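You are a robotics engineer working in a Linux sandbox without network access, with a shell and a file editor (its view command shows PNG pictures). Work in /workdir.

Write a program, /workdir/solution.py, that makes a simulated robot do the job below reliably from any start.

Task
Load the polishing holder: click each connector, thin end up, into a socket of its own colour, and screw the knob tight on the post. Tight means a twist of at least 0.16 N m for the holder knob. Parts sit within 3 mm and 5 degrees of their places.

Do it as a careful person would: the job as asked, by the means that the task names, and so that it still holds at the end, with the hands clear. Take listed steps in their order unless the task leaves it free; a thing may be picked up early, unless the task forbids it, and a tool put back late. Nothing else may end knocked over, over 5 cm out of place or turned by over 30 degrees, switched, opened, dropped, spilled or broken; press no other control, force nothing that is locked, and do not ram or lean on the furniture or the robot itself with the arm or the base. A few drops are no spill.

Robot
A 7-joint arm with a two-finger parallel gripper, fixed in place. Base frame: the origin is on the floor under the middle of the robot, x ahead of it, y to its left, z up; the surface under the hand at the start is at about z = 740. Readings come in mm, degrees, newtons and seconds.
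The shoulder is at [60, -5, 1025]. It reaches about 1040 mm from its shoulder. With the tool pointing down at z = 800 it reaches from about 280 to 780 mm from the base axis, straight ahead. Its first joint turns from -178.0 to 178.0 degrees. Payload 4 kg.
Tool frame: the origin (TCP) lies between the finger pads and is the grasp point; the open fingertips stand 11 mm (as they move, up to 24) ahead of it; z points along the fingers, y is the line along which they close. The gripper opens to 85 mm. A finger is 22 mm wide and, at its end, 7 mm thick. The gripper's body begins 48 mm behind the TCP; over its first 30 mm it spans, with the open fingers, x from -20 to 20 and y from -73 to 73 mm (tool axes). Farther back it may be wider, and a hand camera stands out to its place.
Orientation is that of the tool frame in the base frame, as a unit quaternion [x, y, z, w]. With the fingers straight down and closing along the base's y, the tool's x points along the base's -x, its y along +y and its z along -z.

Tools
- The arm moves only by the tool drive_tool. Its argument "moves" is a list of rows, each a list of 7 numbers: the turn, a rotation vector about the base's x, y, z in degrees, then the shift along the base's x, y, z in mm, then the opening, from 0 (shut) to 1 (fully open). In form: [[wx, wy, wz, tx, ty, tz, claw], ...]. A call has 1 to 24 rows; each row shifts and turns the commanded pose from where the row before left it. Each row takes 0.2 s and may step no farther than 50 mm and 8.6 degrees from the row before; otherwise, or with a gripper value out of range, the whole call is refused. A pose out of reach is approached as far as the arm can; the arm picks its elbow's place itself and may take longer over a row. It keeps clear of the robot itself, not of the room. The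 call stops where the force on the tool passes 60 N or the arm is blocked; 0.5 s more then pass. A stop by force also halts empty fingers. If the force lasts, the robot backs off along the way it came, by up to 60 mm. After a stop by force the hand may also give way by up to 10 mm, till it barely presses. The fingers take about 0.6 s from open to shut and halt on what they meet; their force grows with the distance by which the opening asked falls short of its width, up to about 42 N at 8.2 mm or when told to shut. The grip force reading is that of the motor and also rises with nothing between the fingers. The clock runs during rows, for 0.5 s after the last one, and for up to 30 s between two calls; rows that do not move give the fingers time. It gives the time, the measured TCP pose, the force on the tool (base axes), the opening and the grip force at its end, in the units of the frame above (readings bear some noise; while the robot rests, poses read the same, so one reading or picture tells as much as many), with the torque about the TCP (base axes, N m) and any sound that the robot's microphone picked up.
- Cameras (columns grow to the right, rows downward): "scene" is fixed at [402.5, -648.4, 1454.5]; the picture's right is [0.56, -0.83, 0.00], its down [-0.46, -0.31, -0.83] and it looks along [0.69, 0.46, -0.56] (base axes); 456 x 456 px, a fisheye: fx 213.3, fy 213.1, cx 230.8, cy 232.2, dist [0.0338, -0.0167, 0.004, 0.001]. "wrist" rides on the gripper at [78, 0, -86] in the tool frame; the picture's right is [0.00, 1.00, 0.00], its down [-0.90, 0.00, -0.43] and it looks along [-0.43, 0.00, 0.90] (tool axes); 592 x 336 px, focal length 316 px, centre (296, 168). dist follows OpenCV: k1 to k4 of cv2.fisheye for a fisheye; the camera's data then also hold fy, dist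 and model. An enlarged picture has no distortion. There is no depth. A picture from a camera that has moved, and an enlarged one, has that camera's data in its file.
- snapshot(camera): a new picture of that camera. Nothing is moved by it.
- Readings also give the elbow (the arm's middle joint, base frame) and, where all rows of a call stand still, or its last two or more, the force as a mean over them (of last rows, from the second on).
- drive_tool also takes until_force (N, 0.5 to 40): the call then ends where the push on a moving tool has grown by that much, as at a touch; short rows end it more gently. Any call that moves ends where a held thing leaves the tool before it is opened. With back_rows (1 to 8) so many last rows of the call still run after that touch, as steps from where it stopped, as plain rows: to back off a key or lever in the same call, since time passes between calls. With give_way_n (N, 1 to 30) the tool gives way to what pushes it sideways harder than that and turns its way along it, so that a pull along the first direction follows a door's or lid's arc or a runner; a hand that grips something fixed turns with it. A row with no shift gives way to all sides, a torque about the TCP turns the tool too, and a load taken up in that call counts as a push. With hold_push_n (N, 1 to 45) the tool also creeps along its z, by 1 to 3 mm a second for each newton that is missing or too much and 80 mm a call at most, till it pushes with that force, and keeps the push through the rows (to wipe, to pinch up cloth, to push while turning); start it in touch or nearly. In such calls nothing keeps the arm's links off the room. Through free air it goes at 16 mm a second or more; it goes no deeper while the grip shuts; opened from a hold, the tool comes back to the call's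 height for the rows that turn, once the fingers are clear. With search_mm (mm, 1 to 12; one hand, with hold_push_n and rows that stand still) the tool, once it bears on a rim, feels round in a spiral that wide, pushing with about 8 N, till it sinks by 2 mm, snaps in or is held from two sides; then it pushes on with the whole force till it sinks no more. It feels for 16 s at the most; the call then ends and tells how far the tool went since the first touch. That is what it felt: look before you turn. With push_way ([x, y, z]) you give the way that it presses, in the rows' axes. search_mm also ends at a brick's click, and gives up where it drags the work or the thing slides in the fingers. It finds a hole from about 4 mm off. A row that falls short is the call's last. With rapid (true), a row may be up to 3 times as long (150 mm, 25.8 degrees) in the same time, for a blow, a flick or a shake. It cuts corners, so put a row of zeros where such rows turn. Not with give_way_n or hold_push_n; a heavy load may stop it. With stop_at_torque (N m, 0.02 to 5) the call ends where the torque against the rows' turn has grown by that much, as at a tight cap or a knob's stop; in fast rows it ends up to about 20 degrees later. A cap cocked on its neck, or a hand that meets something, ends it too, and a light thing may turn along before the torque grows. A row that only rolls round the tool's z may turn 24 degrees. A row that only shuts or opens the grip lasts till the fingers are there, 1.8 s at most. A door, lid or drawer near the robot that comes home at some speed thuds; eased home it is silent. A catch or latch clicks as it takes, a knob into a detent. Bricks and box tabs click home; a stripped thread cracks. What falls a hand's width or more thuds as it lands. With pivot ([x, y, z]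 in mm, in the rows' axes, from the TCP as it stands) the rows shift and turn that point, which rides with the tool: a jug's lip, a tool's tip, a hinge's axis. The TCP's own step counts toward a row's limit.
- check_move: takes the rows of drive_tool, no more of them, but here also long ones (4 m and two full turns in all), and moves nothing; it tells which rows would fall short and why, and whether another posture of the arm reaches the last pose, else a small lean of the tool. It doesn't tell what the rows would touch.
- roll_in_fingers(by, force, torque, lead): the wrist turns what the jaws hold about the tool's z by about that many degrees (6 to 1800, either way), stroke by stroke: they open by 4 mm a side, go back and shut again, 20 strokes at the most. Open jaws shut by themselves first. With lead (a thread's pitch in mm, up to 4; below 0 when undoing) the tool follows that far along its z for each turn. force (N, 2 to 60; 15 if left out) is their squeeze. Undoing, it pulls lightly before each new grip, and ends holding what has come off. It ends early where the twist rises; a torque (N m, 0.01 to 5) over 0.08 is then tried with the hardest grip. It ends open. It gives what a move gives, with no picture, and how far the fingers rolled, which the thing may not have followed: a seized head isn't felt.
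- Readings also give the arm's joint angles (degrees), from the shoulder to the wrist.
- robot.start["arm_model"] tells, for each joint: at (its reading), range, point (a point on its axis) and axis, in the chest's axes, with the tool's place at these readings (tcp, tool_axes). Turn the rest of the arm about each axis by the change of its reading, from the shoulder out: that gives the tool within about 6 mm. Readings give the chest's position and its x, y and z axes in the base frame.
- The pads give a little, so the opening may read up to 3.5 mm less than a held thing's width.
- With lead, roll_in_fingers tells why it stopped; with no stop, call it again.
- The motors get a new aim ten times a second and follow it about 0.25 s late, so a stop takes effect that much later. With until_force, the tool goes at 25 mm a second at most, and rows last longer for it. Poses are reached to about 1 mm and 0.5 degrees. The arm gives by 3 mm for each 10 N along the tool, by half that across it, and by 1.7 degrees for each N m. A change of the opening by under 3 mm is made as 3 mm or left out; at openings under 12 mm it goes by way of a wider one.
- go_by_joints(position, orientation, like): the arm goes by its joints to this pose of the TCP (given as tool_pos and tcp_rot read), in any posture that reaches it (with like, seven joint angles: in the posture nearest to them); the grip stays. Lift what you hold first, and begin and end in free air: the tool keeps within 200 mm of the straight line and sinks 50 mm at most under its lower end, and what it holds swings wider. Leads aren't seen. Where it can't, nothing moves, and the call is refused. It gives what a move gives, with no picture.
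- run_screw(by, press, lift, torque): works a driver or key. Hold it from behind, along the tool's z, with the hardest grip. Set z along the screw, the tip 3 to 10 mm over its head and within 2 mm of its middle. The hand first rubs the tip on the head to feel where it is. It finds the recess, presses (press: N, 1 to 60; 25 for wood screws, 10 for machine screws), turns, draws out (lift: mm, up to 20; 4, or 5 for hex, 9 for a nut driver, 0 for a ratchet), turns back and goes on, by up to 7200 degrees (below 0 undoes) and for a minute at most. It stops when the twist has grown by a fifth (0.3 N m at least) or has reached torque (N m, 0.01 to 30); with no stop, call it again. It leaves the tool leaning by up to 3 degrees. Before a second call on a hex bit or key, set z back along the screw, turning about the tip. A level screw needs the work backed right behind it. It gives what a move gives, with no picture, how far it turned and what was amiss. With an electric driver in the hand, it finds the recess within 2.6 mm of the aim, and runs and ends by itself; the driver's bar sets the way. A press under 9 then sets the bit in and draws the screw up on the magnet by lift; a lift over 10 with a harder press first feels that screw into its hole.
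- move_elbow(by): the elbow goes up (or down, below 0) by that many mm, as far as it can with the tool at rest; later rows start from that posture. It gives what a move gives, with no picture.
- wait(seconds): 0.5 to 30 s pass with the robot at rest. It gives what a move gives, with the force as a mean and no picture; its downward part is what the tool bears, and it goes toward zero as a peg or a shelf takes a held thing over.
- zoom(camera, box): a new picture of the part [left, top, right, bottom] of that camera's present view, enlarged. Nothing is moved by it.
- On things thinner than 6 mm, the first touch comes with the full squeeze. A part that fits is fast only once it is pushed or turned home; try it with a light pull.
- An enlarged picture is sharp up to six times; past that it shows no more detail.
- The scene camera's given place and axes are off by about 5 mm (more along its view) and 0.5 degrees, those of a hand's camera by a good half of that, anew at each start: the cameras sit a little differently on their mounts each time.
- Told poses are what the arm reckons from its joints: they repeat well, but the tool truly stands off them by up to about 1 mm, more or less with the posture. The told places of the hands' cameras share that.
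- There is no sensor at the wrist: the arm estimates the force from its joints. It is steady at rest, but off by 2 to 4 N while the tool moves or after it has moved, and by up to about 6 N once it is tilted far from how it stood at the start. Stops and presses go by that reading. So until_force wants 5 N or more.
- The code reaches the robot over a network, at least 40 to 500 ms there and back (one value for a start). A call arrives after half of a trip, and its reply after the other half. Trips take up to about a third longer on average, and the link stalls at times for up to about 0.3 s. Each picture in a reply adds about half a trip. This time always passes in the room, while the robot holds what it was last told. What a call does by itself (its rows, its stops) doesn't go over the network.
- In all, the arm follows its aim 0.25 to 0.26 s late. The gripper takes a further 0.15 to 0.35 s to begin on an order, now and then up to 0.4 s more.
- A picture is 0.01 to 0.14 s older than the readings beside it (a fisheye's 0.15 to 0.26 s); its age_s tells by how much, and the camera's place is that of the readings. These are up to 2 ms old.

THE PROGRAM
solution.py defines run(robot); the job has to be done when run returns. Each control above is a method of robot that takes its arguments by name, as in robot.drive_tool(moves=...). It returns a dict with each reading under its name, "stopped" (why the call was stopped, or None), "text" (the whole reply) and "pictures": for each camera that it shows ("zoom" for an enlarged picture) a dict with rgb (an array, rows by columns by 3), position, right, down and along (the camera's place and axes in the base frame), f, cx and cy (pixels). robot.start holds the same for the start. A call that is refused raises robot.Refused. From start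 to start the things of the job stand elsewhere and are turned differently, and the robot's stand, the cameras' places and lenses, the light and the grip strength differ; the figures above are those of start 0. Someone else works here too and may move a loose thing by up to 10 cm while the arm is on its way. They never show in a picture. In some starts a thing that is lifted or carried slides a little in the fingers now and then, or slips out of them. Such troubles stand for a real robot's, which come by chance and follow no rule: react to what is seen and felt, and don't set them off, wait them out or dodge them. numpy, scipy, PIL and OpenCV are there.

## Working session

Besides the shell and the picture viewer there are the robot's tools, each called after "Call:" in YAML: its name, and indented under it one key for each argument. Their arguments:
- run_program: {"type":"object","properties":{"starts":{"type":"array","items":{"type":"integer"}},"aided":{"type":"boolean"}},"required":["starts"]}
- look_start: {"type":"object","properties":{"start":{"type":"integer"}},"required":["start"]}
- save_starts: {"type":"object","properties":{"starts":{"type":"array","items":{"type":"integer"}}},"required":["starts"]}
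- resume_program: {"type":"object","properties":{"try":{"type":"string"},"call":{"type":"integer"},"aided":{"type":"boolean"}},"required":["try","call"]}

Start 0 reads:
clock: 0.0
tool_pos: [416.9, -193.9, 1088.6]
tcp_rot: [0.0, 1.0, 0.0, 0.0]
ft_force: [0.0, 0.0, 0.0]
wrist_torque: [0.0, 0.0, 0.0]
grip_width: 85.1
gripper_force: 0.0
joint angles: [-1.2, 14.0, 36.3, 84.8, -8.3, 83.9, -142.4]
elbow: [165.1, -9.0, 1431.9]
chest position: [0.0, 0.1, 1024.9]
chest axes: [[1.0, 0.0004, 0.0], [-0.0004, 1.0, 0.0], [0.0, 0.0, 1.0]]
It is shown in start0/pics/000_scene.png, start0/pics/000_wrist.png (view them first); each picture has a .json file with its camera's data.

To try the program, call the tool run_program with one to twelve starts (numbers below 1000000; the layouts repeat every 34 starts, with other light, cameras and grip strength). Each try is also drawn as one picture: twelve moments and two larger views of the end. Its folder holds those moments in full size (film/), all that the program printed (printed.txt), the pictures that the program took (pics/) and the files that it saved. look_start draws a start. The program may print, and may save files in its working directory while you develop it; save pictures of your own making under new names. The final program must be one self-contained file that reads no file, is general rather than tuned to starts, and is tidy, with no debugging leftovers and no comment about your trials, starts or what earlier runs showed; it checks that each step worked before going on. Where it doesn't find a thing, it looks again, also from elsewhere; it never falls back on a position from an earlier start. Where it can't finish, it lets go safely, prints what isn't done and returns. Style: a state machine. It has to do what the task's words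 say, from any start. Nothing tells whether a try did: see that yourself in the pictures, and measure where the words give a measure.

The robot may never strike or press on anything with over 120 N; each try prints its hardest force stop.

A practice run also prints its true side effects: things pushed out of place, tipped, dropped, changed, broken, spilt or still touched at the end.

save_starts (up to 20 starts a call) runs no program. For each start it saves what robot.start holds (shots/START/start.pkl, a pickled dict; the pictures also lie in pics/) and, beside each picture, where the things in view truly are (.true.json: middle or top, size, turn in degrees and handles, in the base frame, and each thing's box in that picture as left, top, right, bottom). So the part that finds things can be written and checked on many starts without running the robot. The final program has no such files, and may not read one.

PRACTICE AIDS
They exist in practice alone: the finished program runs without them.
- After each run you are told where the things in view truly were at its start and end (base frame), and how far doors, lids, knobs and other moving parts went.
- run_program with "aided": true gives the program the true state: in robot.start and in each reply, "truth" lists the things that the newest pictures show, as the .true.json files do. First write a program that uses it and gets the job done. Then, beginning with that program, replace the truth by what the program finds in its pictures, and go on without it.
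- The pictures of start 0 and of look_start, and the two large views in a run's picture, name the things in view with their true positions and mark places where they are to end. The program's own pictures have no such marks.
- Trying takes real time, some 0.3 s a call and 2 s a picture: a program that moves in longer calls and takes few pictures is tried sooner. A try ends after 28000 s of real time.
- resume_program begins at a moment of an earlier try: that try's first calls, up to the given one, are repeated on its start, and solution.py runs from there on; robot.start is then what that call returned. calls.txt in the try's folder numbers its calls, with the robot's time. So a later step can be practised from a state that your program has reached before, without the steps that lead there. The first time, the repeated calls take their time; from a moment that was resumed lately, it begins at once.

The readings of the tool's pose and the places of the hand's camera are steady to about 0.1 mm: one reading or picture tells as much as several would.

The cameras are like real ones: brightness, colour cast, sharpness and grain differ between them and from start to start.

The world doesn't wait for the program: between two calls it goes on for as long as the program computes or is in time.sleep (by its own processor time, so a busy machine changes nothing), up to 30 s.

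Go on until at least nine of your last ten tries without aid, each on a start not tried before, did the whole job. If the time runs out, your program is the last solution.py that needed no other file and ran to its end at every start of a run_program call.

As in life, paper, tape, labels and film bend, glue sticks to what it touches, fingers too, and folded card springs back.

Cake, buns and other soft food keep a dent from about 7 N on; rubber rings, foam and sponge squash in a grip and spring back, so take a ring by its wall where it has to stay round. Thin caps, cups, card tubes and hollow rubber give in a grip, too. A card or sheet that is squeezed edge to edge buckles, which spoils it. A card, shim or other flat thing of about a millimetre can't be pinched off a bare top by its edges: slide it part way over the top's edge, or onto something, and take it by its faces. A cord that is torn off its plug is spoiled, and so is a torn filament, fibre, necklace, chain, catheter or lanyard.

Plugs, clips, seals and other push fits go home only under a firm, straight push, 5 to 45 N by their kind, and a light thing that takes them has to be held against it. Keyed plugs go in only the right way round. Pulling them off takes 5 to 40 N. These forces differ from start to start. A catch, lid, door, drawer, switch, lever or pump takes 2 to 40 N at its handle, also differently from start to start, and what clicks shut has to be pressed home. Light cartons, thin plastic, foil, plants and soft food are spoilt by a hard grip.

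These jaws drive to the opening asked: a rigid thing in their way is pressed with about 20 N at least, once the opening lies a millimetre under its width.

```bash
cd /workdir; ls -laR . | head -50; cat start0/pics/*.json; nproc; python3 -V; pip list 2>/dev/null | head -50
```

```text
.:
total 16
drwxr-xr-x  4 agent agent 4096 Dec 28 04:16 .
drwxr-xr-x 22 root  root  4096 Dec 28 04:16 ..
drwxr-xr-x  2 agent agent 4096 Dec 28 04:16 pics
drwxr-xr-x  3 agent agent 4096 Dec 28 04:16 start0

./pics:
total 8
drwxr-xr-x 2 agent agent 4096 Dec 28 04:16 .
drwxr-xr-x 4 agent agent 4096 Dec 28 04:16 ..

./start0:
total 12
drwxr-xr-x 3 agent agent 4096 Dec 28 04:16 .
drwxr-xr-x 4 agent agent 4096 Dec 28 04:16 ..
drwxr-xr-x 2 agent agent 4096 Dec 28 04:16 pics

./start0/pics:
total 568
drwxr-xr-x 2 agent agent   4096 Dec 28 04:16 .
drwxr-xr-x 3 agent agent   4096 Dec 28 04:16 ..
-rw-r--r-- 1 agent agent    270 Jan  1  1970 000_scene.json
-rw-r--r-- 1 agent agent 313633 Jan  1  1970 000_scene.png
-rw-r--r-- 1 agent agent    191 Jan  1  1970 000_wrist.json
-rw-r--r-- 1 agent agent 245956 Jan  1  1970 000_wrist.png
{"position": [402.5, -648.4, 1454.5], "right": [0.5595, -0.8288, 0.0], "down": [-0.4649, -0.3138, -0.8279], "along": [0.6862, 0.4632, -0.5608], "f": 213.3, "cx": 230.8, "cy": 232.2, "fy": 213.1, "dist": [0.0338, -0.0167, 0.004, 0.001], "model": "fisheye", "age_s": 0.23}{"position": [339.0, -193.6, 1174.7], "right": [-0.0002, 1.0, 0.0005], "down": [0.9028, -0.0, 0.4302], "along": [0.4302, 0.0006, -0.9028], "f": 315.6, "cx": 296.0, "cy": 168.0, "age_s": 0.03}2
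Python 3.13.15
```

View /workdir/start0/pics/000_scene.png

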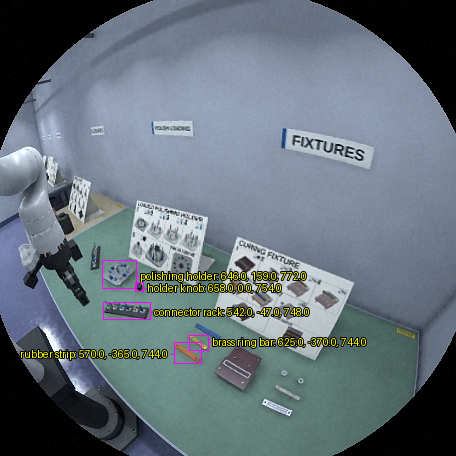

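View /workdir/start0/pics/000_wrist.png

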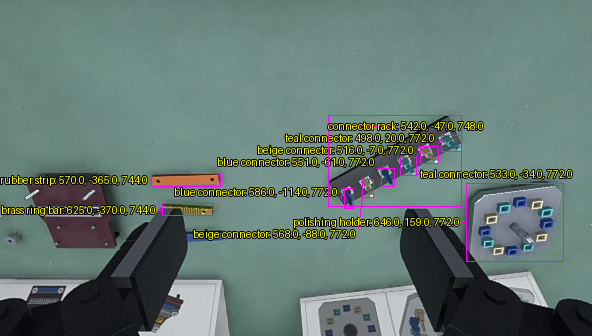

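Call:
save_starts:
  starts: [0,1,2,3,4,5,6,7,8,9,10,11,12,13,14,15,16,17,18,19]

```text
shots/0: start.pkl, pics/000_scene.true.json, pics/000_wrist.true.json
shots/1: start.pkl, pics/000_scene.true.json, pics/000_wrist.true.json
shots/2: start.pkl, pics/000_scene.true.json, pics/000_wrist.true.json
shots/3: start.pkl, pics/000_scene.true.json, pics/000_wrist.true.json
shots/4: start.pkl, pics/000_scene.true.json, pics/000_wrist.true.json
shots/5: start.pkl, pics/000_scene.true.json, pics/000_wrist.true.json
shots/6: start.pkl, pics/000_scene.true.json, pics/000_wrist.true.json
shots/7: start.pkl, pics/000_scene.true.json, pics/000_wrist.true.json
shots/8: start.pkl, pics/000_scene.true.json, pics/000_wrist.true.json
shots/9: start.pkl, pics/000_scene.true.json, pics/000_wrist.true.json
shots/10: start.pkl, pics/000_scene.true.json, pics/000_wrist.true.json
shots/11: start.pkl, pics/000_scene.true.json, pics/000_wrist.true.json
shots/12: start.pkl, pics/000_scene.true.json, pics/000_wrist.true.json
shots/13: start.pkl, pics/000_scene.true.json, pics/000_wrist.true.json
shots/14: start.pkl, pics/000_scene.true.json, pics/000_wrist.true.json
shots/15: start.pkl, pics/000_scene.true.json, pics/000_wrist.true.json
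shots/16: start.pkl, pics/000_scene.true.json, pics/000_wrist.true.json
shots/17: start.pkl, pics/000_scene.true.json, pics/000_wrist.true.json
shots/18: start.pkl, pics/000_scene.true.json, pics/000_wrist.true.json
shots/19: start.pkl, pics/000_scene.true.json, pics/000_wrist.true.json
```

Call:
look_start:
  start: 1

```text
clock: 0.0
tool_pos: [378.0, 187.7, 1009.6]
tcp_rot: [0.0, 1.0, 0.0, 0.0]
ft_force: [0.0, 0.0, 0.0]
wrist_torque: [0.0, 0.0, 0.0]
grip_width: 85.1
gripper_force: 0.0
joint angles: [-0.4, 14.3, -38.3, 100.5, 9.4, 68.4, 139.6]
elbow: [160.0, -7.1, 1433.9]
chest position: [0.1, 0.1, 1024.6]
chest axes: [[1.0, 0.0004, 0.0], [-0.0004, 1.0, 0.0], [0.0, 0.0, 1.0]]
pictures: runs/002_start1/pics/000_scene.png, runs/002_start1/pics/000_wrist.png
```

```bash
cd /workdir; cat shots/0/pics/000_scene.true.json; echo; cat shots/0/pics/000_wrist.true.json; echo; python3 -c "
import pickle
d=pickle.load(open('shots/0/start.pkl','rb'))
for k,v in d.items():
    if k=='pictures':
        for c,p in v.items():
            print(c,{a:(b if a!='rgb' else b.shape) for a,b in p.items()})
    else: print(k,':',v)
"; python3 -c "
import numpy,scipy,cv2,PIL
print(numpy.__version__,scipy.__version__,cv2.__version__,PIL.__version__)"; python3 -c "import matplotlib"; python3 -c "import torch"; python3 -c "import sklearn"; free -g; which gcc
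```

```text
{"time_s": 0.0, "things": [{"name": "polishing holder", "centre": [646.0, 159.0, 772.0], "size": [132.0, 132.0, 65.0], "yaw": -81.0, "tilt": 0, "foot_top_z": [740.0, 805.0], "box": [102, 260, 136, 288]}, {"name": "beige connector", "centre": [516.0, -7.0, 772.0], "size": [9.0, 7.0, 49.0], "yaw": -57.0, "tilt": 0, "foot_top_z": [748.0, 797.0]}, {"name": "blue connector", "centre": [551.0, -61.0, 772.0], "size": [9.0, 7.0, 49.0], "yaw": -57.0, "tilt": 0, "foot_top_z": [748.0, 797.0]}, {"name": "blue connector", "centre": [586.0, -114.0, 772.0], "size": [9.0, 7.0, 49.0], "yaw": -57.0, "tilt": 0, "foot_top_z": [748.0, 797.0]}, {"name": "teal connector", "centre": [533.0, -34.0, 772.0], "size": [9.0, 7.0, 49.0], "yaw": -57.0, "tilt": 0, "foot_top_z": [748.0, 797.0]}, {"name": "beige connector", "centre": [568.0, -88.0, 772.0], "size": [9.0, 7.0, 49.0], "yaw": -57.0, "tilt": 0, "foot_top_z": [748.0, 797.0]}, {"name": "teal connector", "centre": [498.0, 20.0, 772.0], "size": [9.0, 7.0, 49.0], "yaw": -57.0, "tilt": 0, "foot_top_z": [748.0, 797.0]}, {"name": "holder knob", "centre": [658.0, 0.0, 754.0], "size": [32.0, 32.0, 28.0], "yaw": 98.0, "tilt": 0, "foot_top_z": [740.0, 768.0], "box": [135, 282, 143, 291]}, {"name": "connector rack", "centre": [542.0, -47.0, 748.0], "size": [196.0, 50.0, 16.0], "yaw": -57.0, "tilt": 0, "foot_top_z": [740.0, 756.0], "box": [103, 302, 150, 319]}, {"name": "rubber strip", "centre": [570.0, -365.0, 744.0], "size": [104.0, 16.0, 8.0], "yaw": -88.0, "tilt": 0, "foot_top_z": [740.0, 748.0], "box": [174, 342, 201, 363]}, {"name": "brass ring bar", "centre": [625.0, -370.0, 744.0], "size": [80.0, 12.0, 9.0], "yaw": -94.0, "tilt": 0, "foot_top_z": [740.0, 749.0], "box": [189, 335, 208, 350]}]}
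{"time_s": 0.0, "things": [{"name": "polishing holder", "centre": [646.0, 159.0, 772.0], "size": [132.0, 132.0, 65.0], "yaw": -81.0, "tilt": 0, "foot_top_z": [740.0, 805.0], "box": [466, 183, 563, 261]}, {"name": "beige connector", "centre": [516.0, -7.0, 772.0], "size": [9.0, 7.0, 49.0], "yaw": -57.0, "tilt": 0, "foot_top_z": [748.0, 797.0], "box": [420, 146, 438, 163]}, {"name": "blue connector", "centre": [551.0, -61.0, 772.0], "size": [9.0, 7.0, 49.0], "yaw": -57.0, "tilt": 0, "foot_top_z": [748.0, 797.0], "box": [381, 168, 394, 186]}, {"name": "blue connector", "centre": [586.0, -114.0, 772.0], "size": [9.0, 7.0, 49.0], "yaw": -57.0, "tilt": 0, "foot_top_z": [748.0, 797.0], "box": [344, 188, 353, 208]}, {"name": "teal connector", "centre": [533.0, -34.0, 772.0], "size": [9.0, 7.0, 49.0], "yaw": -57.0, "tilt": 0, "foot_top_z": [748.0, 797.0], "box": [400, 157, 416, 175]}, {"name": "beige connector", "centre": [568.0, -88.0, 772.0], "size": [9.0, 7.0, 49.0], "yaw": -57.0, "tilt": 0, "foot_top_z": [748.0, 797.0], "box": [362, 179, 373, 197]}, {"name": "teal connector", "centre": [498.0, 20.0, 772.0], "size": [9.0, 7.0, 49.0], "yaw": -57.0, "tilt": 0, "foot_top_z": [748.0, 797.0], "box": [441, 135, 461, 151]}, {"name": "holder knob", "centre": [658.0, 0.0, 754.0], "size": [32.0, 32.0, 28.0], "yaw": 98.0, "tilt": 0, "foot_top_z": [740.0, 768.0]}, {"name": "connector rack", "centre": [542.0, -47.0, 748.0], "size": [196.0, 50.0, 16.0], "yaw": -57.0, "tilt": 0, "foot_top_z": [740.0, 756.0], "box": [328, 115, 461, 206]}, {"name": "rubber strip", "centre": [570.0, -365.0, 744.0], "size": [104.0, 16.0, 8.0], "yaw": -88.0, "tilt": 0, "foot_top_z": [740.0, 748.0], "box": [151, 173, 220, 186]}, {"name": "brass ring bar", "centre": [625.0, -370.0, 744.0], "size": [80.0, 12.0, 9.0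], "yaw": -94.0, "tilt": 0, "foot_top_z": [740.0, 749.0], "box": [162, 203, 213, 215]}]}
stopped : None
text : clock: 0.0
tool_pos: [416.9, -193.9, 1088.6]
tcp_rot: [0.0, 1.0, 0.0, 0.0]
ft_force: [0.0, 0.0, 0.0]
wrist_torque: [0.0, 0.0, 0.0]
grip_width: 85.1
gripper_force: 0.0
joint angles: [-1.2, 14.0, 36.3, 84.8, -8.3, 83.9, -142.4]
elbow: [165.1, -9.0, 1431.9]
chest position: [0.0, 0.1, 1024.9]
chest axes: [[1.0, 0.0004, 0.0], [-0.0004, 1.0, 0.0], [0.0, 0.0, 1.0]]
clock : 0.0
tool_pos : [416.9, -193.9, 1088.6]
tcp_rot : [0.0, 1.0, 0.0, 0.0]
ft_force : [0.0, 0.0, 0.0]
wrist_torque : [0.0, 0.0, 0.0]
grip_width : 85.1
gripper_force : 0.0
joint angles : [-1.2, 14.0, 36.3, 84.8, -8.3, 83.9, -142.4]
elbow : [165.1, -9.0, 1431.9]
chest position : [0.0, 0.1, 1024.9]
chest axes : [[1.0, 0.0004, 0.0], [-0.0004, 1.0, 0.0], [0.0, 0.0, 1.0]]
scene {'position': array([ 402.5, -648.4, 1454.5]), 'right': array([ 0.5595, -0.8288,  0.    ]), 'down': array([-0.4649, -0.3138, -0.8279]), 'along': array([ 0.6862,  0.4632, -0.5608]), 'f': 213.3, 'cx': 230.8, 'cy': 232.2, 'fy': 213.1, 'dist': array([ 0.0338, -0.0167,  0.004 ,  0.001 ]), 'model': 'fisheye', 'age_s': 0.23, 'rgb': (456, 456, 3)}
wrist {'position': array([ 339. , -193.6, 1174.7]), 'right': array([-2.e-04,  1.e+00,  5.e-04]), 'down': array([ 0.9028, -0.    ,  0.4302]), 'along': array([ 4.302e-01,  6.000e-04, -9.028e-01]), 'f': 315.6, 'cx': 296.0, 'cy': 168.0, 'age_s': 0.03, 'rgb': (336, 592, 3)}
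arm_model : {'at': [-1.17, 13.95, 36.31, 84.79, -8.26, 83.91, -142.44], 'range': [[-175.0, 175.0], [-126.0, 126.0], [-175.0, 175.0], [2.0, 145.0], [-175.0, 175.0], [-117.0, 117.0], [-175.0, 175.0]], 'point': [[60.0, 0.0, -128.4], [59.9, -5.4, 0.0], [110.5, -12.8, 204.2], [165.0, -8.8, 407.4], [333.1, -130.0, 384.6], [416.7, -194.0, 373.4], [416.9, -194.0, 205.9]], 'axis': [[0.0, 0.0, 1.0], [0.0204, 0.9998, 0.0], [-0.2411, 0.0049, -0.9705], [0.591, 0.7939, -0.1428], [-0.7885, 0.6059, 0.1054], [0.6093, 0.7929, 0.0], [-0.0006, 0.0004, 1.0]], 'slides': [False, False, False, False, False, False, False], 'tcp': [417.0, -194.0, 63.9], 'tool_axes': [[-1.0, -0.0003, -0.0006], [-0.0003, 1.0, -0.0004], [0.0006, -0.0004, -1.0]]}
2.3.5 1.16.1 4.12.0 12.3.0
               total        used        free      shared  buff/cache   available
Mem:               3           0           3           0           0           3
Swap:              0           0           0Traceback (most recent call last):
  File "<string>", line 1, in <module>
    import matplotlib
ModuleNotFoundError: No module named 'matplotlib'
Traceback (most recent call last):
  File "<string>", line 1, in <module>
    import torch
ModuleNotFoundError: No module named 'torch'
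Traceback (most recent call last):
  File "<string>", line 1, in <module>
    import sklearn
ModuleNotFoundError: No module named 'sklearn'
which: no gcc in (/usr/local/sbin:/usr/local/bin:/usr/sbin:/usr/bin:/sbin:/bin)
```

View /workdir/runs/002_start1/pics/000_scene.png

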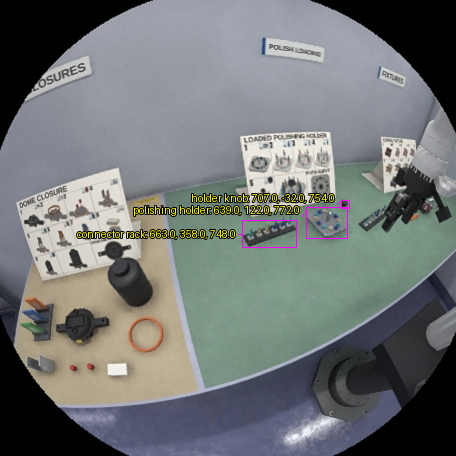

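View /workdir/runs/002_start1/pics/000_wrist.png

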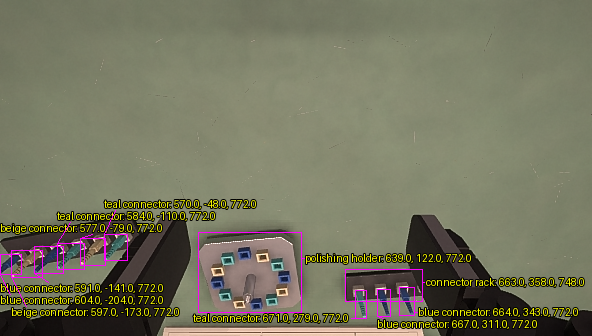

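Call:
save_starts:
  starts: [20,21,22,23,24,25,26,27,28,29,30,31,32,33,34,35]

```text
shots/20: start.pkl, pics/000_scene.true.json, pics/000_wrist.true.json
shots/21: start.pkl, pics/000_scene.true.json, pics/000_wrist.true.json
shots/22: start.pkl, pics/000_scene.true.json, pics/000_wrist.true.json
shots/23: start.pkl, pics/000_scene.true.json, pics/000_wrist.true.json
shots/24: start.pkl, pics/000_scene.true.json, pics/000_wrist.true.json
shots/25: start.pkl, pics/000_scene.true.json, pics/000_wrist.true.json
shots/26: start.pkl, pics/000_scene.true.json, pics/000_wrist.true.json
shots/27: start.pkl, pics/000_scene.true.json, pics/000_wrist.true.json
shots/28: start.pkl, pics/000_scene.true.json, pics/000_wrist.true.json
shots/29: start.pkl, pics/000_scene.true.json, pics/000_wrist.true.json
shots/30: start.pkl, pics/000_scene.true.json, pics/000_wrist.true.json
shots/31: start.pkl, pics/000_scene.true.json, pics/000_wrist.true.json
shots/32: start.pkl, pics/000_scene.true.json, pics/000_wrist.true.json
shots/33: start.pkl, pics/000_scene.true.json, pics/000_wrist.true.json
shots/34: start.pkl, pics/000_scene.true.json, pics/000_wrist.true.json
shots/35: start.pkl, pics/000_scene.true.json, pics/000_wrist.true.json
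```

```bash
cd /workdir; cat > survey.py <<'E'
import json,pickle,glob,collections
for s in range(36):
    try: d=pickle.load(open(f'shots/{s}/start.pkl','rb'))
    except: continue
    T={}
    for c in('scene','wrist'):
        for t in json.load(open(f'shots/{s}/pics/000_{c}.true.json'))['things']:
            T[(t['name'],tuple(t['centre']))]=t
    print('---',s,d['tool_pos'],d['tcp_rot'],d['pictures']['scene']['position'],d['pictures']['wrist']['f'],d['chest position'])
    print('  ',dict(collections.Counter(k[0] for k in T if k[0].endswith('connector'))))
    for k,t in T.items():
        if not k[0].endswith('connector'): print('   ',t['name'],t['centre'],t['size'],t['yaw'],t['foot_top_z'])
E
python3 survey.py
```

```text
--- 0 [416.9, -193.9, 1088.6] [0.0, 1.0, 0.0, 0.0] [ 402.5 -648.4 1454.5] 315.6 [0.0, 0.1, 1024.9]
   {'beige connector': 2, 'blue connector': 2, 'teal connector': 2}
    polishing holder [646.0, 159.0, 772.0] [132.0, 132.0, 65.0] -81.0 [740.0, 805.0]
    holder knob [658.0, 0.0, 754.0] [32.0, 32.0, 28.0] 98.0 [740.0, 768.0]
    connector rack [542.0, -47.0, 748.0] [196.0, 50.0, 16.0] -57.0 [740.0, 756.0]
    rubber strip [570.0, -365.0, 744.0] [104.0, 16.0, 8.0] -88.0 [740.0, 748.0]
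    brass ring bar [625.0, -370.0, 744.0] [80.0, 12.0, 9.0] -94.0 [740.0, 749.0]
--- 1 [378.0, 187.7, 1009.6] [0.0, 1.0, 0.0, 0.0] [ 222.3  649.2 1294. ] 315.6 [0.1, 0.1, 1024.6]
   {'blue connector': 4, 'beige connector': 2, 'teal connector': 3}
    polishing holder [639.0, 122.0, 772.0] [132.0, 132.0, 65.0] -83.0 [740.0, 805.0]
    holder knob [707.0, -32.0, 754.0] [32.0, 32.0, 28.0] -31.0 [740.0, 768.0]
    connector rack [663.0, 358.0, 748.0] [196.0, 50.0, 16.0] -84.0 [740.0, 756.0]
--- 2 [501.7, -208.8, 1055.6] [0.0, 1.0, 0.0, 0.0] [ 401.4  646.8 1297. ] 315.6 [0.1, -0.1, 1024.8]
   {'blue connector': 4, 'beige connector': 4, 'teal connector': 4}
    polishing holder [666.0, 115.0, 772.0] [132.0, 132.0, 65.0] -96.0 [740.0, 805.0]
    holder knob [755.0, -47.0, 754.0] [32.0, 32.0, 28.0] -110.0 [740.0, 768.0]
    connector rack [665.0, -133.0, 748.0] [196.0, 50.0, 16.0] -81.0 [740.0, 756.0]
    rubber strip [570.0, -415.0, 744.0] [104.0, 16.0, 8.0] -88.0 [740.0, 748.0]
--- 3 [379.9, 246.2, 1084.9] [-0.001, 1.0, 0.0, 0.0] [ 402.9 -648.  1296.1] 315.6 [-0.1, -0.2, 1024.8]
   {'blue connector': 3, 'teal connector': 2, 'beige connector': 3}
    polishing holder [700.0, 156.0, 772.0] [132.0, 132.0, 65.0] -75.0 [740.0, 805.0]
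    holder knob [669.0, 16.0, 754.0] [32.0, 32.0, 28.0] 64.0 [740.0, 768.0]
    connector rack [575.0, 261.0, 748.0] [196.0, 50.0, 16.0] -89.0 [740.0, 756.0]
--- 4 [334.9, -315.0, 1051.8] [0.0, 1.0, 0.0, 0.0] [ 400.2  496.5 1296.3] 315.6 [0.2, -0.1, 1024.8]
   {'blue connector': 4, 'beige connector': 4, 'teal connector': 4}
    polishing holder [692.0, 3.0, 772.0] [132.0, 132.0, 65.0] -88.0 [740.0, 805.0]
    holder knob [743.0, -198.0, 754.0] [32.0, 32.0, 28.0] -101.0 [740.0, 768.0]
--- 5 [452.7, 77.7, 1030.6] [0.0, 1.0, -0.001, 0.0] [ 218.8 -647.7 1454.2] 315.6 [-0.2, 0.0, 1025.0]
   {'blue connector': 4, 'beige connector': 4, 'teal connector': 4}
    polishing holder [646.0, 72.0, 772.0] [132.0, 132.0, 65.0] -86.0 [740.0, 805.0]
    holder knob [797.0, -64.0, 754.0] [32.0, 32.0, 28.0] -11.0 [740.0, 768.0]
    connector rack [584.0, 272.0, 748.0] [196.0, 50.0, 16.0] -103.0 [740.0, 756.0]
    connector rack [571.0, -130.0, 748.0] [196.0, 50.0, 16.0] -82.0 [740.0, 756.0]
--- 6 [459.6, 18.1, 1049.3] [0.0, 1.0, 0.001, 0.0] [  52.6  650.6 1454.2] 315.6 [-0.2, 0.0, 1024.7]
   {'blue connector': 4, 'beige connector': 4, 'teal connector': 4}
    polishing holder [598.0, 63.0, 772.0] [132.0, 132.0, 65.0] -90.0 [740.0, 805.0]
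    holder knob [643.0, -126.0, 754.0] [32.0, 32.0, 28.0] -122.0 [740.0, 768.0]
    connector rack [423.0, -16.0, 748.0] [196.0, 50.0, 16.0] -99.0 [740.0, 756.0]
    connector rack [412.0, 224.0, 748.0] [196.0, 50.0, 16.0] -94.0 [740.0, 756.0]
--- 7 [463.8, 284.0, 1054.8] [0.0, 1.0, 0.0, 0.001] [  49.7  647.2 1454.5] 315.6 [-0.2, -0.2, 1024.8]
   {'blue connector': 2, 'beige connector': 3, 'teal connector': 4}
    polishing holder [603.0, 99.0, 772.0] [132.0, 132.0, 65.0] -81.0 [740.0, 805.0]
    holder knob [677.0, -68.0, 754.0] [32.0, 32.0, 28.0] 129.0 [740.0, 768.0]
    connector rack [527.0, 332.0, 748.0] [196.0, 50.0, 16.0] -55.0 [740.0, 756.0]
    leaflet [824.0, 192.0, 873.0] [420.0, 193.0, 265.0] -82.0 [740.0, 1005.0]
--- 8 [480.5, 187.8, 1044.9] [-0.001, 1.0, 0.0, 0.001] [ 402.7  497.7 1296.4] 315.6 [-0.0, -0.1, 1025.0]
   {'blue connector': 4, 'beige connector': 4, 'teal connector': 4}
    polishing holder [731.0, 114.0, 772.0] [132.0, 132.0, 65.0] -91.0 [740.0, 805.0]
    holder knob [837.0, 11.0, 754.0] [32.0, 32.0, 28.0] -92.0 [740.0, 768.0]
    connector rack [572.0, 33.0, 748.0] [196.0, 50.0, 16.0] -101.0 [740.0, 756.0]
    connector rack [664.0, 340.0, 748.0] [196.0, 50.0, 16.0] -59.0 [740.0, 756.0]
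--- 9 [237.9, 393.4, 1032.7] [0.0, 1.0, 0.0, 0.0] [ 402.8 -648.  1455.9] 315.6 [-0.0, -0.0, 1024.8]
   {'blue connector': 4, 'beige connector': 4, 'teal connector': 4}
    polishing holder [546.0, 172.0, 772.0] [132.0, 132.0, 65.0] -93.0 [740.0, 805.0]
    holder knob [606.0, 15.0, 754.0] [32.0, 32.0, 28.0] 152.0 [740.0, 768.0]
    connector rack [505.0, 377.0, 748.0] [196.0, 50.0, 16.0] -68.0 [740.0, 756.0]
--- 10 [466.6, -209.6, 1050.1] [-0.001, 1.0, 0.0, 0.001] [  52.7 -647.7 1455.8] 315.6 [0.1, -0.0, 1024.9]
   {'blue connector': 3, 'beige connector': 2, 'teal connector': 3}
    polishing holder [570.0, 5.0, 772.0] [132.0, 132.0, 65.0] -84.0 [740.0, 805.0]
    holder knob [711.0, -199.0, 754.0] [32.0, 32.0, 28.0] 155.0 [740.0, 768.0]
    connector rack [560.0, -209.0, 748.0] [196.0, 50.0, 16.0] -125.0 [740.0, 756.0]
    rubber strip [520.0, -515.0, 744.0] [104.0, 16.0, 8.0] -88.0 [740.0, 748.0]
    brass ring bar [575.0, -520.0, 744.0] [80.0, 12.0, 9.0] -94.0 [740.0, 749.0]
--- 11 [542.8, 24.6, 993.2] [-0.001, 1.0, 0.0, 0.0] [ 400.9  496.6 1296.2] 315.6 [-0.1, -0.1, 1024.6]
   {'blue connector': 4, 'beige connector': 4, 'teal connector': 4}
    polishing holder [659.0, 72.0, 772.0] [132.0, 132.0, 65.0] -86.0 [740.0, 805.0]
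    holder knob [647.0, -159.0, 754.0] [32.0, 32.0, 28.0] 111.0 [740.0, 768.0]
    connector rack [515.0, -85.0, 748.0] [196.0, 50.0, 16.0] -109.0 [740.0, 756.0]
    connector rack [688.0, 281.0, 748.0] [196.0, 50.0, 16.0] -75.0 [740.0, 756.0]
--- 12 [286.4, 326.0, 1085.4] [0.0, 1.0, 0.0, 0.0] [ 222.7  497.7 1456.5] 315.6 [0.0, 0.0, 1024.7]
   {'blue connector': 4, 'teal connector': 2, 'beige connector': 3}
    polishing holder [807.0, 52.0, 772.0] [132.0, 132.0, 65.0] -81.0 [740.0, 805.0]
    holder knob [747.0, -149.0, 754.0] [32.0, 32.0, 28.0] -72.0 [740.0, 768.0]
--- 13 [407.2, 332.3, 998.9] [-0.001, 1.0, 0.001, 0.001] [ 398.5  647.6 1454.5] 315.6 [0.0, 0.0, 1024.9]
   {'blue connector': 2, 'teal connector': 2, 'beige connector': 2}
    polishing holder [536.0, 69.0, 772.0] [132.0, 132.0, 65.0] -95.0 [740.0, 805.0]
    holder knob [632.0, -112.0, 754.0] [32.0, 32.0, 28.0] -120.0 [740.0, 768.0]
    connector rack [569.0, 259.0, 748.0] [196.0, 50.0, 16.0] -124.0 [740.0, 756.0]
--- 14 [434.5, 150.9, 1079.1] [0.0, 1.0, 0.0, 0.0] [  51.8  497.4 1455. ] 315.6 [-0.1, -0.2, 1024.7]
   {'blue connector': 4, 'beige connector': 4, 'teal connector': 3}
    polishing holder [684.0, 111.0, 772.0] [132.0, 132.0, 65.0] -111.0 [740.0, 805.0]
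    holder knob [446.0, -23.0, 754.0] [32.0, 32.0, 28.0] 176.0 [740.0, 768.0]
    connector rack [564.0, 323.0, 748.0] [196.0, 50.0, 16.0] -106.0 [740.0, 756.0]
--- 15 [524.2, 53.8, 1032.4] [-0.001, 1.0, -0.002, 0.001] [  53.4  649.6 1455.5] 315.6 [-0.1, 0.1, 1024.8]
   {'blue connector': 4, 'beige connector': 3, 'teal connector': 3}
    polishing holder [683.0, 163.0, 772.0] [132.0, 132.0, 65.0] -88.0 [740.0, 805.0]
    holder knob [698.0, 1.0, 754.0] [32.0, 32.0, 28.0] 10.0 [740.0, 768.0]
    connector rack [502.0, 81.0, 748.0] [196.0, 50.0, 16.0] -117.0 [740.0, 756.0]
--- 16 [463.2, 284.6, 1062.9] [-0.001, 1.0, 0.0, 0.001] [  53.2 -500.3 1295. ] 315.6 [-0.1, 0.0, 1024.8]
   {'blue connector': 2, 'beige connector': 3, 'teal connector': 4}
    polishing holder [713.0, 55.0, 772.0] [132.0, 132.0, 65.0] -81.0 [740.0, 805.0]
    holder knob [763.0, -101.0, 754.0] [32.0, 32.0, 28.0] -107.0 [740.0, 768.0]
    connector rack [618.0, 250.0, 748.0] [196.0, 50.0, 16.0] -115.0 [740.0, 756.0]
--- 17 [452.4, -81.2, 1038.3] [0.001, 1.0, 0.001, 0.0] [ 398.8 -496.7 1296.6] 315.6 [-0.0, 0.0, 1024.9]
   {'blue connector': 4, 'beige connector': 3, 'teal connector': 3}
    polishing holder [663.0, 110.0, 772.0] [132.0, 132.0, 65.0] -97.0 [740.0, 805.0]
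    holder knob [669.0, -76.0, 754.0] [32.0, 32.0, 28.0] 36.0 [740.0, 768.0]
    connector rack [526.0, 9.0, 748.0] [196.0, 50.0, 16.0] -88.0 [740.0, 756.0]
--- 18 [442.4, 169.0, 1065.0] [0.0, 1.0, 0.0, 0.0] [  51.3  496.7 1296.4] 315.6 [-0.1, -0.1, 1025.0]
   {'blue connector': 4, 'beige connector': 4, 'teal connector': 4}
    polishing holder [648.0, 151.0, 772.0] [132.0, 132.0, 65.0] -83.0 [740.0, 805.0]
    holder knob [727.0, 38.0, 754.0] [32.0, 32.0, 28.0] -57.0 [740.0, 768.0]
    connector rack [613.0, -55.0, 748.0] [196.0, 50.0, 16.0] -102.0 [740.0, 756.0]
    connector rack [681.0, 357.0, 748.0] [196.0, 50.0, 16.0] -92.0 [740.0, 756.0]
--- 19 [495.5, -223.5, 1005.6] [0.0, 1.0, 0.0, 0.0] [ 222.2  498.  1454.5] 315.6 [-0.1, -0.1, 1024.9]
   {'beige connector': 2, 'blue connector': 2, 'teal connector': 3}
    polishing holder [575.0, -5.0, 772.0] [132.0, 132.0, 65.0] -88.0 [740.0, 805.0]
    holder knob [711.0, -88.0, 754.0] [32.0, 32.0, 28.0] -59.0 [740.0, 768.0]
    connector rack [586.0, -227.0, 748.0] [196.0, 50.0, 16.0] -100.0 [740.0, 756.0]
    rubber strip [520.0, -515.0, 744.0] [104.0, 16.0, 8.0] -88.0 [740.0, 748.0]
    brass ring bar [575.0, -520.0, 744.0] [80.0, 12.0, 9.0] -94.0 [740.0, 749.0]
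    clamp bar [630.0, -520.0, 744.0] [104.0, 16.0, 8.0] -87.0 [740.0, 748.0]
    leaflet [877.0, -79.0, 873.0] [420.0, 193.0, 265.0] -96.0 [740.0, 1005.0]
--- 20 [332.1, 321.6, 1039.8] [0.0, 1.0, 0.001, 0.0] [ 402.8  498.3 1295.1] 315.6 [0.2, -0.1, 1024.8]
   {'blue connector': 3, 'beige connector': 3, 'teal connector': 4}
    polishing holder [567.0, 119.0, 772.0] [132.0, 132.0, 65.0] -91.0 [740.0, 805.0]
    holder knob [612.0, -112.0, 754.0] [32.0, 32.0, 28.0] -21.0 [740.0, 768.0]
    connector rack [566.0, 308.0, 748.0] [196.0, 50.0, 16.0] -87.0 [740.0, 756.0]
--- 21 [413.4, 268.2, 987.9] [-0.001, 1.0, 0.0, 0.0] [ 219.4 -496.8 1295.1] 315.6 [-0.0, -0.0, 1024.8]
   {'blue connector': 4, 'beige connector': 4, 'teal connector': 4}
    polishing holder [562.0, 110.0, 772.0] [132.0, 132.0, 65.0] -93.0 [740.0, 805.0]
    holder knob [672.0, 24.0, 754.0] [32.0, 32.0, 28.0] -81.0 [740.0, 768.0]
    connector rack [547.0, 296.0, 748.0] [196.0, 50.0, 16.0] -92.0 [740.0, 756.0]
    connector rack [494.0, -97.0, 748.0] [196.0, 50.0, 16.0] -112.0 [740.0, 756.0]
--- 22 [464.9, -281.3, 1078.3] [-0.001, 1.0, 0.0, 0.0] [ 402.4  649.1 1294.1] 315.6 [-0.1, -0.0, 1024.9]
   {'blue connector': 3, 'beige connector': 2, 'teal connector': 3}
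    polishing holder [737.0, 22.0, 772.0] [132.0, 132.0, 65.0] -90.0 [740.0, 805.0]
    holder knob [857.0, -188.0, 754.0] [32.0, 32.0, 28.0] -98.0 [740.0, 768.0]
    connector rack [703.0, -208.0, 748.0] [196.0, 50.0, 16.0] -90.0 [740.0, 756.0]
--- 23 [399.0, 149.6, 1035.7] [0.0, 1.0, 0.001, 0.001] [  49.3 -498.5 1453.3] 315.6 [-0.0, 0.1, 1024.7]
   {'blue connector': 4, 'beige connector': 3, 'teal connector': 3}
    polishing holder [722.0, 69.0, 772.0] [132.0, 132.0, 65.0] -88.0 [740.0, 805.0]
    holder knob [767.0, -55.0, 754.0] [32.0, 32.0, 28.0] -62.0 [740.0, 768.0]
    connector rack [573.0, -92.0, 748.0] [196.0, 50.0, 16.0] -68.0 [740.0, 756.0]
--- 24 [537.3, -81.3, 998.9] [0.0, 1.0, 0.0, 0.0] [ 399.4  496.5 1296.1] 315.6 [0.1, 0.1, 1024.8]
   {'blue connector': 4, 'beige connector': 4, 'teal connector': 3}
    polishing holder [652.0, 66.0, 772.0] [132.0, 132.0, 65.0] -83.0 [740.0, 805.0]
    holder knob [577.0, -133.0, 754.0] [32.0, 32.0, 28.0] -149.0 [740.0, 768.0]
    connector rack [467.0, -25.0, 748.0] [196.0, 50.0, 16.0] -74.0 [740.0, 756.0]
    connector rack [515.0, 243.0, 748.0] [196.0, 50.0, 16.0] -75.0 [740.0, 756.0]
    leaflet [896.0, 52.0, 873.0] [420.0, 193.0, 265.0] -97.0 [740.0, 1005.0]
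--- 25 [467.2, 105.6, 1073.0] [-0.001, 1.0, 0.002, 0.0] [  50.1  647.  1454.7] 315.6 [0.0, 0.0, 1024.7]
   {'blue connector': 3, 'beige connector': 4, 'teal connector': 4}
    polishing holder [623.0, -48.0, 772.0] [132.0, 132.0, 65.0] -89.0 [740.0, 805.0]
    holder knob [737.0, -231.0, 754.0] [32.0, 32.0, 28.0] 33.0 [740.0, 768.0]
    connector rack [653.0, 207.0, 748.0] [196.0, 50.0, 16.0] -94.0 [740.0, 756.0]
--- 26 [347.7, -300.5, 1032.3] [0.0, 1.0, 0.0, 0.0] [ 399.9  498.1 1453.5] 315.6 [0.1, -0.0, 1024.9]
   {'beige connector': 2, 'blue connector': 2, 'teal connector': 1}
    polishing holder [589.0, -4.0, 772.0] [132.0, 132.0, 65.0] -96.0 [740.0, 805.0]
    holder knob [477.0, -206.0, 754.0] [32.0, 32.0, 28.0] -25.0 [740.0, 768.0]
    rubber strip [470.0, -515.0, 744.0] [104.0, 16.0, 8.0] -88.0 [740.0, 748.0]
    connector rack [603.0, -201.0, 748.0] [196.0, 50.0, 16.0] -69.0 [740.0, 756.0]
    brass ring bar [525.0, -520.0, 744.0] [80.0, 12.0, 9.0] -94.0 [740.0, 749.0]
    clamp bar [580.0, -520.0, 744.0] [104.0, 16.0, 8.0] -87.0 [740.0, 748.0]
--- 27 [503.4, -129.0, 999.3] [-0.001, 1.0, 0.0, 0.0] [ 222.1  649.3 1293.8] 315.6 [-0.1, 0.0, 1024.8]
   {'beige connector': 2, 'blue connector': 2, 'teal connector': 2}
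    polishing holder [697.0, 98.0, 772.0] [132.0, 132.0, 65.0] -95.0 [740.0, 805.0]
    holder knob [738.0, -58.0, 754.0] [32.0, 32.0, 28.0] 143.0 [740.0, 768.0]
    connector rack [609.0, -107.0, 748.0] [196.0, 50.0, 16.0] -126.0 [740.0, 756.0]
    rubber strip [570.0, -415.0, 744.0] [104.0, 16.0, 8.0] -88.0 [740.0, 748.0]
    brass ring bar [625.0, -420.0, 744.0] [80.0, 12.0, 9.0] -94.0 [740.0, 749.0]
    clamp bar [680.0, -420.0, 744.0] [104.0, 16.0, 8.0] -87.0 [740.0, 748.0]
--- 28 [488.6, -25.8, 1040.8] [0.0, 1.0, 0.0, 0.0] [ 220.9  499.8 1453.1] 315.6 [-0.1, -0.2, 1024.5]
   {'blue connector': 4, 'beige connector': 3, 'teal connector': 3}
    polishing holder [540.0, 59.0, 772.0] [132.0, 132.0, 65.0] -72.0 [740.0, 805.0]
    holder knob [432.0, -78.0, 754.0] [32.0, 32.0, 28.0] -73.0 [740.0, 768.0]
    connector rack [576.0, -155.0, 748.0] [196.0, 50.0, 16.0] -114.0 [740.0, 756.0]
    leaflet [787.0, 148.0, 873.0] [420.0, 193.0, 265.0] -88.0 [740.0, 1005.0]
    connector rack [520.0, 306.0, 748.0] [196.0, 50.0, 16.0] -65.0 [740.0, 756.0]
--- 29 [342.0, 372.8, 1042.3] [-0.001, 1.0, 0.001, 0.0] [  53.3 -500.1 1455.3] 315.6 [0.0, -0.1, 1024.8]
   {'blue connector': 2, 'beige connector': 3, 'teal connector': 4}
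    polishing holder [712.0, 111.0, 772.0] [132.0, 132.0, 65.0] -101.0 [740.0, 805.0]
    holder knob [721.0, -16.0, 754.0] [32.0, 32.0, 28.0] -83.0 [740.0, 768.0]
    connector rack [648.0, 359.0, 748.0] [196.0, 50.0, 16.0] -62.0 [740.0, 756.0]
--- 30 [342.3, 307.2, 1073.6] [0.0, 1.0, 0.0, 0.0] [ 400.2  499.2 1453.1] 315.6 [0.0, 0.0, 1024.8]
   {'blue connector': 2, 'teal connector': 2, 'beige connector': 2}
    polishing holder [631.0, -24.0, 772.0] [132.0, 132.0, 65.0] -92.0 [740.0, 805.0]
    holder knob [700.0, -158.0, 754.0] [32.0, 32.0, 28.0] 83.0 [740.0, 768.0]
    connector rack [615.0, 210.0, 748.0] [196.0, 50.0, 16.0] -112.0 [740.0, 756.0]
--- 31 [254.6, 383.2, 1031.4] [0.0, 1.0, 0.001, 0.0] [ 218.5 -648.8 1453.5] 315.6 [0.0, -0.1, 1024.9]
   {'blue connector': 3, 'beige connector': 4, 'teal connector': 4}
    polishing holder [597.0, 159.0, 772.0] [132.0, 132.0, 65.0] -92.0 [740.0, 805.0]
    holder knob [566.0, -1.0, 754.0] [32.0, 32.0, 28.0] -14.0 [740.0, 768.0]
--- 32 [529.1, -124.0, 1015.1] [0.0, 1.0, 0.0, 0.0] [ 219.9  648.7 1453.2] 315.6 [-0.1, -0.0, 1024.7]
   {'beige connector': 2, 'blue connector': 2, 'teal connector': 2}
    polishing holder [607.0, 146.0, 772.0] [132.0, 132.0, 65.0] -88.0 [740.0, 805.0]
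    holder knob [656.0, -37.0, 754.0] [32.0, 32.0, 28.0] -111.0 [740.0, 768.0]
    connector rack [477.0, 59.0, 748.0] [196.0, 50.0, 16.0] -96.0 [740.0, 756.0]
    rubber strip [520.0, -365.0, 744.0] [104.0, 16.0, 8.0] -88.0 [740.0, 748.0]
    brass ring bar [575.0, -370.0, 744.0] [80.0, 12.0, 9.0] -94.0 [740.0, 749.0]
    clamp bar [630.0, -370.0, 744.0] [104.0, 16.0, 8.0] -87.0 [740.0, 748.0]
--- 33 [526.6, -134.7, 994.9] [0.001, 1.0, 0.001, 0.002] [ 218.8 -497.7 1294.2] 315.6 [0.1, -0.1, 1024.9]
   {'beige connector': 2, 'blue connector': 2, 'teal connector': 2}
    polishing holder [578.0, 117.0, 772.0] [132.0, 132.0, 65.0] -104.0 [740.0, 805.0]
    holder knob [671.0, -113.0, 754.0] [32.0, 32.0, 28.0] -71.0 [740.0, 768.0]
    connector rack [533.0, -108.0, 748.0] [196.0, 50.0, 16.0] -67.0 [740.0, 756.0]
    brass ring bar [525.0, -420.0, 744.0] [80.0, 12.0, 9.0] -94.0 [740.0, 749.0]
    rubber strip [470.0, -415.0, 744.0] [104.0, 16.0, 8.0] -88.0 [740.0, 748.0]
    clamp bar [580.0, -420.0, 744.0] [104.0, 16.0, 8.0] -87.0 [740.0, 748.0]
--- 34 [526.8, 134.8, 1001.5] [0.0, 1.0, 0.0, 0.0] [ 219.4 -496.5 1296.9] 315.6 [-0.0, -0.0, 1024.8]
   {'blue connector': 4, 'beige connector': 4, 'teal connector': 4}
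    polishing holder [646.0, 159.0, 772.0] [132.0, 132.0, 65.0] -81.0 [740.0, 805.0]
    holder knob [658.0, 0.0, 754.0] [32.0, 32.0, 28.0] 98.0 [740.0, 768.0]
    connector rack [542.0, -47.0, 748.0] [196.0, 50.0, 16.0] -57.0 [740.0, 756.0]
    connector rack [623.0, 394.0, 748.0] [196.0, 50.0, 16.0] -120.0 [740.0, 756.0]
--- 35 [424.6, -175.5, 1082.2] [0.0, 1.0, 0.0, 0.001] [  49.5 -646.6 1297. ] 315.6 [-0.2, 0.1, 1024.8]
   {'beige connector': 2, 'blue connector': 2, 'teal connector': 3}
    polishing holder [639.0, 122.0, 772.0] [132.0, 132.0, 65.0] -83.0 [740.0, 805.0]
    holder knob [707.0, -32.0, 754.0] [32.0, 32.0, 28.0] -31.0 [740.0, 768.0]
    connector rack [587.0, -126.0, 748.0] [196.0, 50.0, 16.0] -78.0 [740.0, 756.0]
    rubber strip [520.0, -415.0, 744.0] [104.0, 16.0, 8.0] -88.0 [740.0, 748.0]
    brass ring bar [575.0, -420.0, 744.0] [80.0, 12.0, 9.0] -94.0 [740.0, 749.0]
```

```bash
cd /workdir; mkdir -p v; cat > mont.py <<'E'
import pickle,numpy as np,cv2
def ld(s): return pickle.load(open(f'shots/{s}/start.pkl','rb'))
for k in range(3):
    ims=[ld(s)['pictures']['scene']['rgb'] for s in range(k*12,k*12+12)]
    m=np.vstack([np.hstack(ims[i*4:i*4+4]) for i in range(3)])
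    cv2.imwrite(f'v/scene{k}.png',m[...,::-1])
    ims=[ld(s)['pictures']['wrist']['rgb'] for s in range(k*12,k*12+12)]
    m=np.vstack([np.hstack(ims[i*3:i*3+3]) for i in range(4)])
    cv2.imwrite(f'v/wrist{k}.png',m[...,::-1])
E
python3 mont.py
```

```text
(no output)
```

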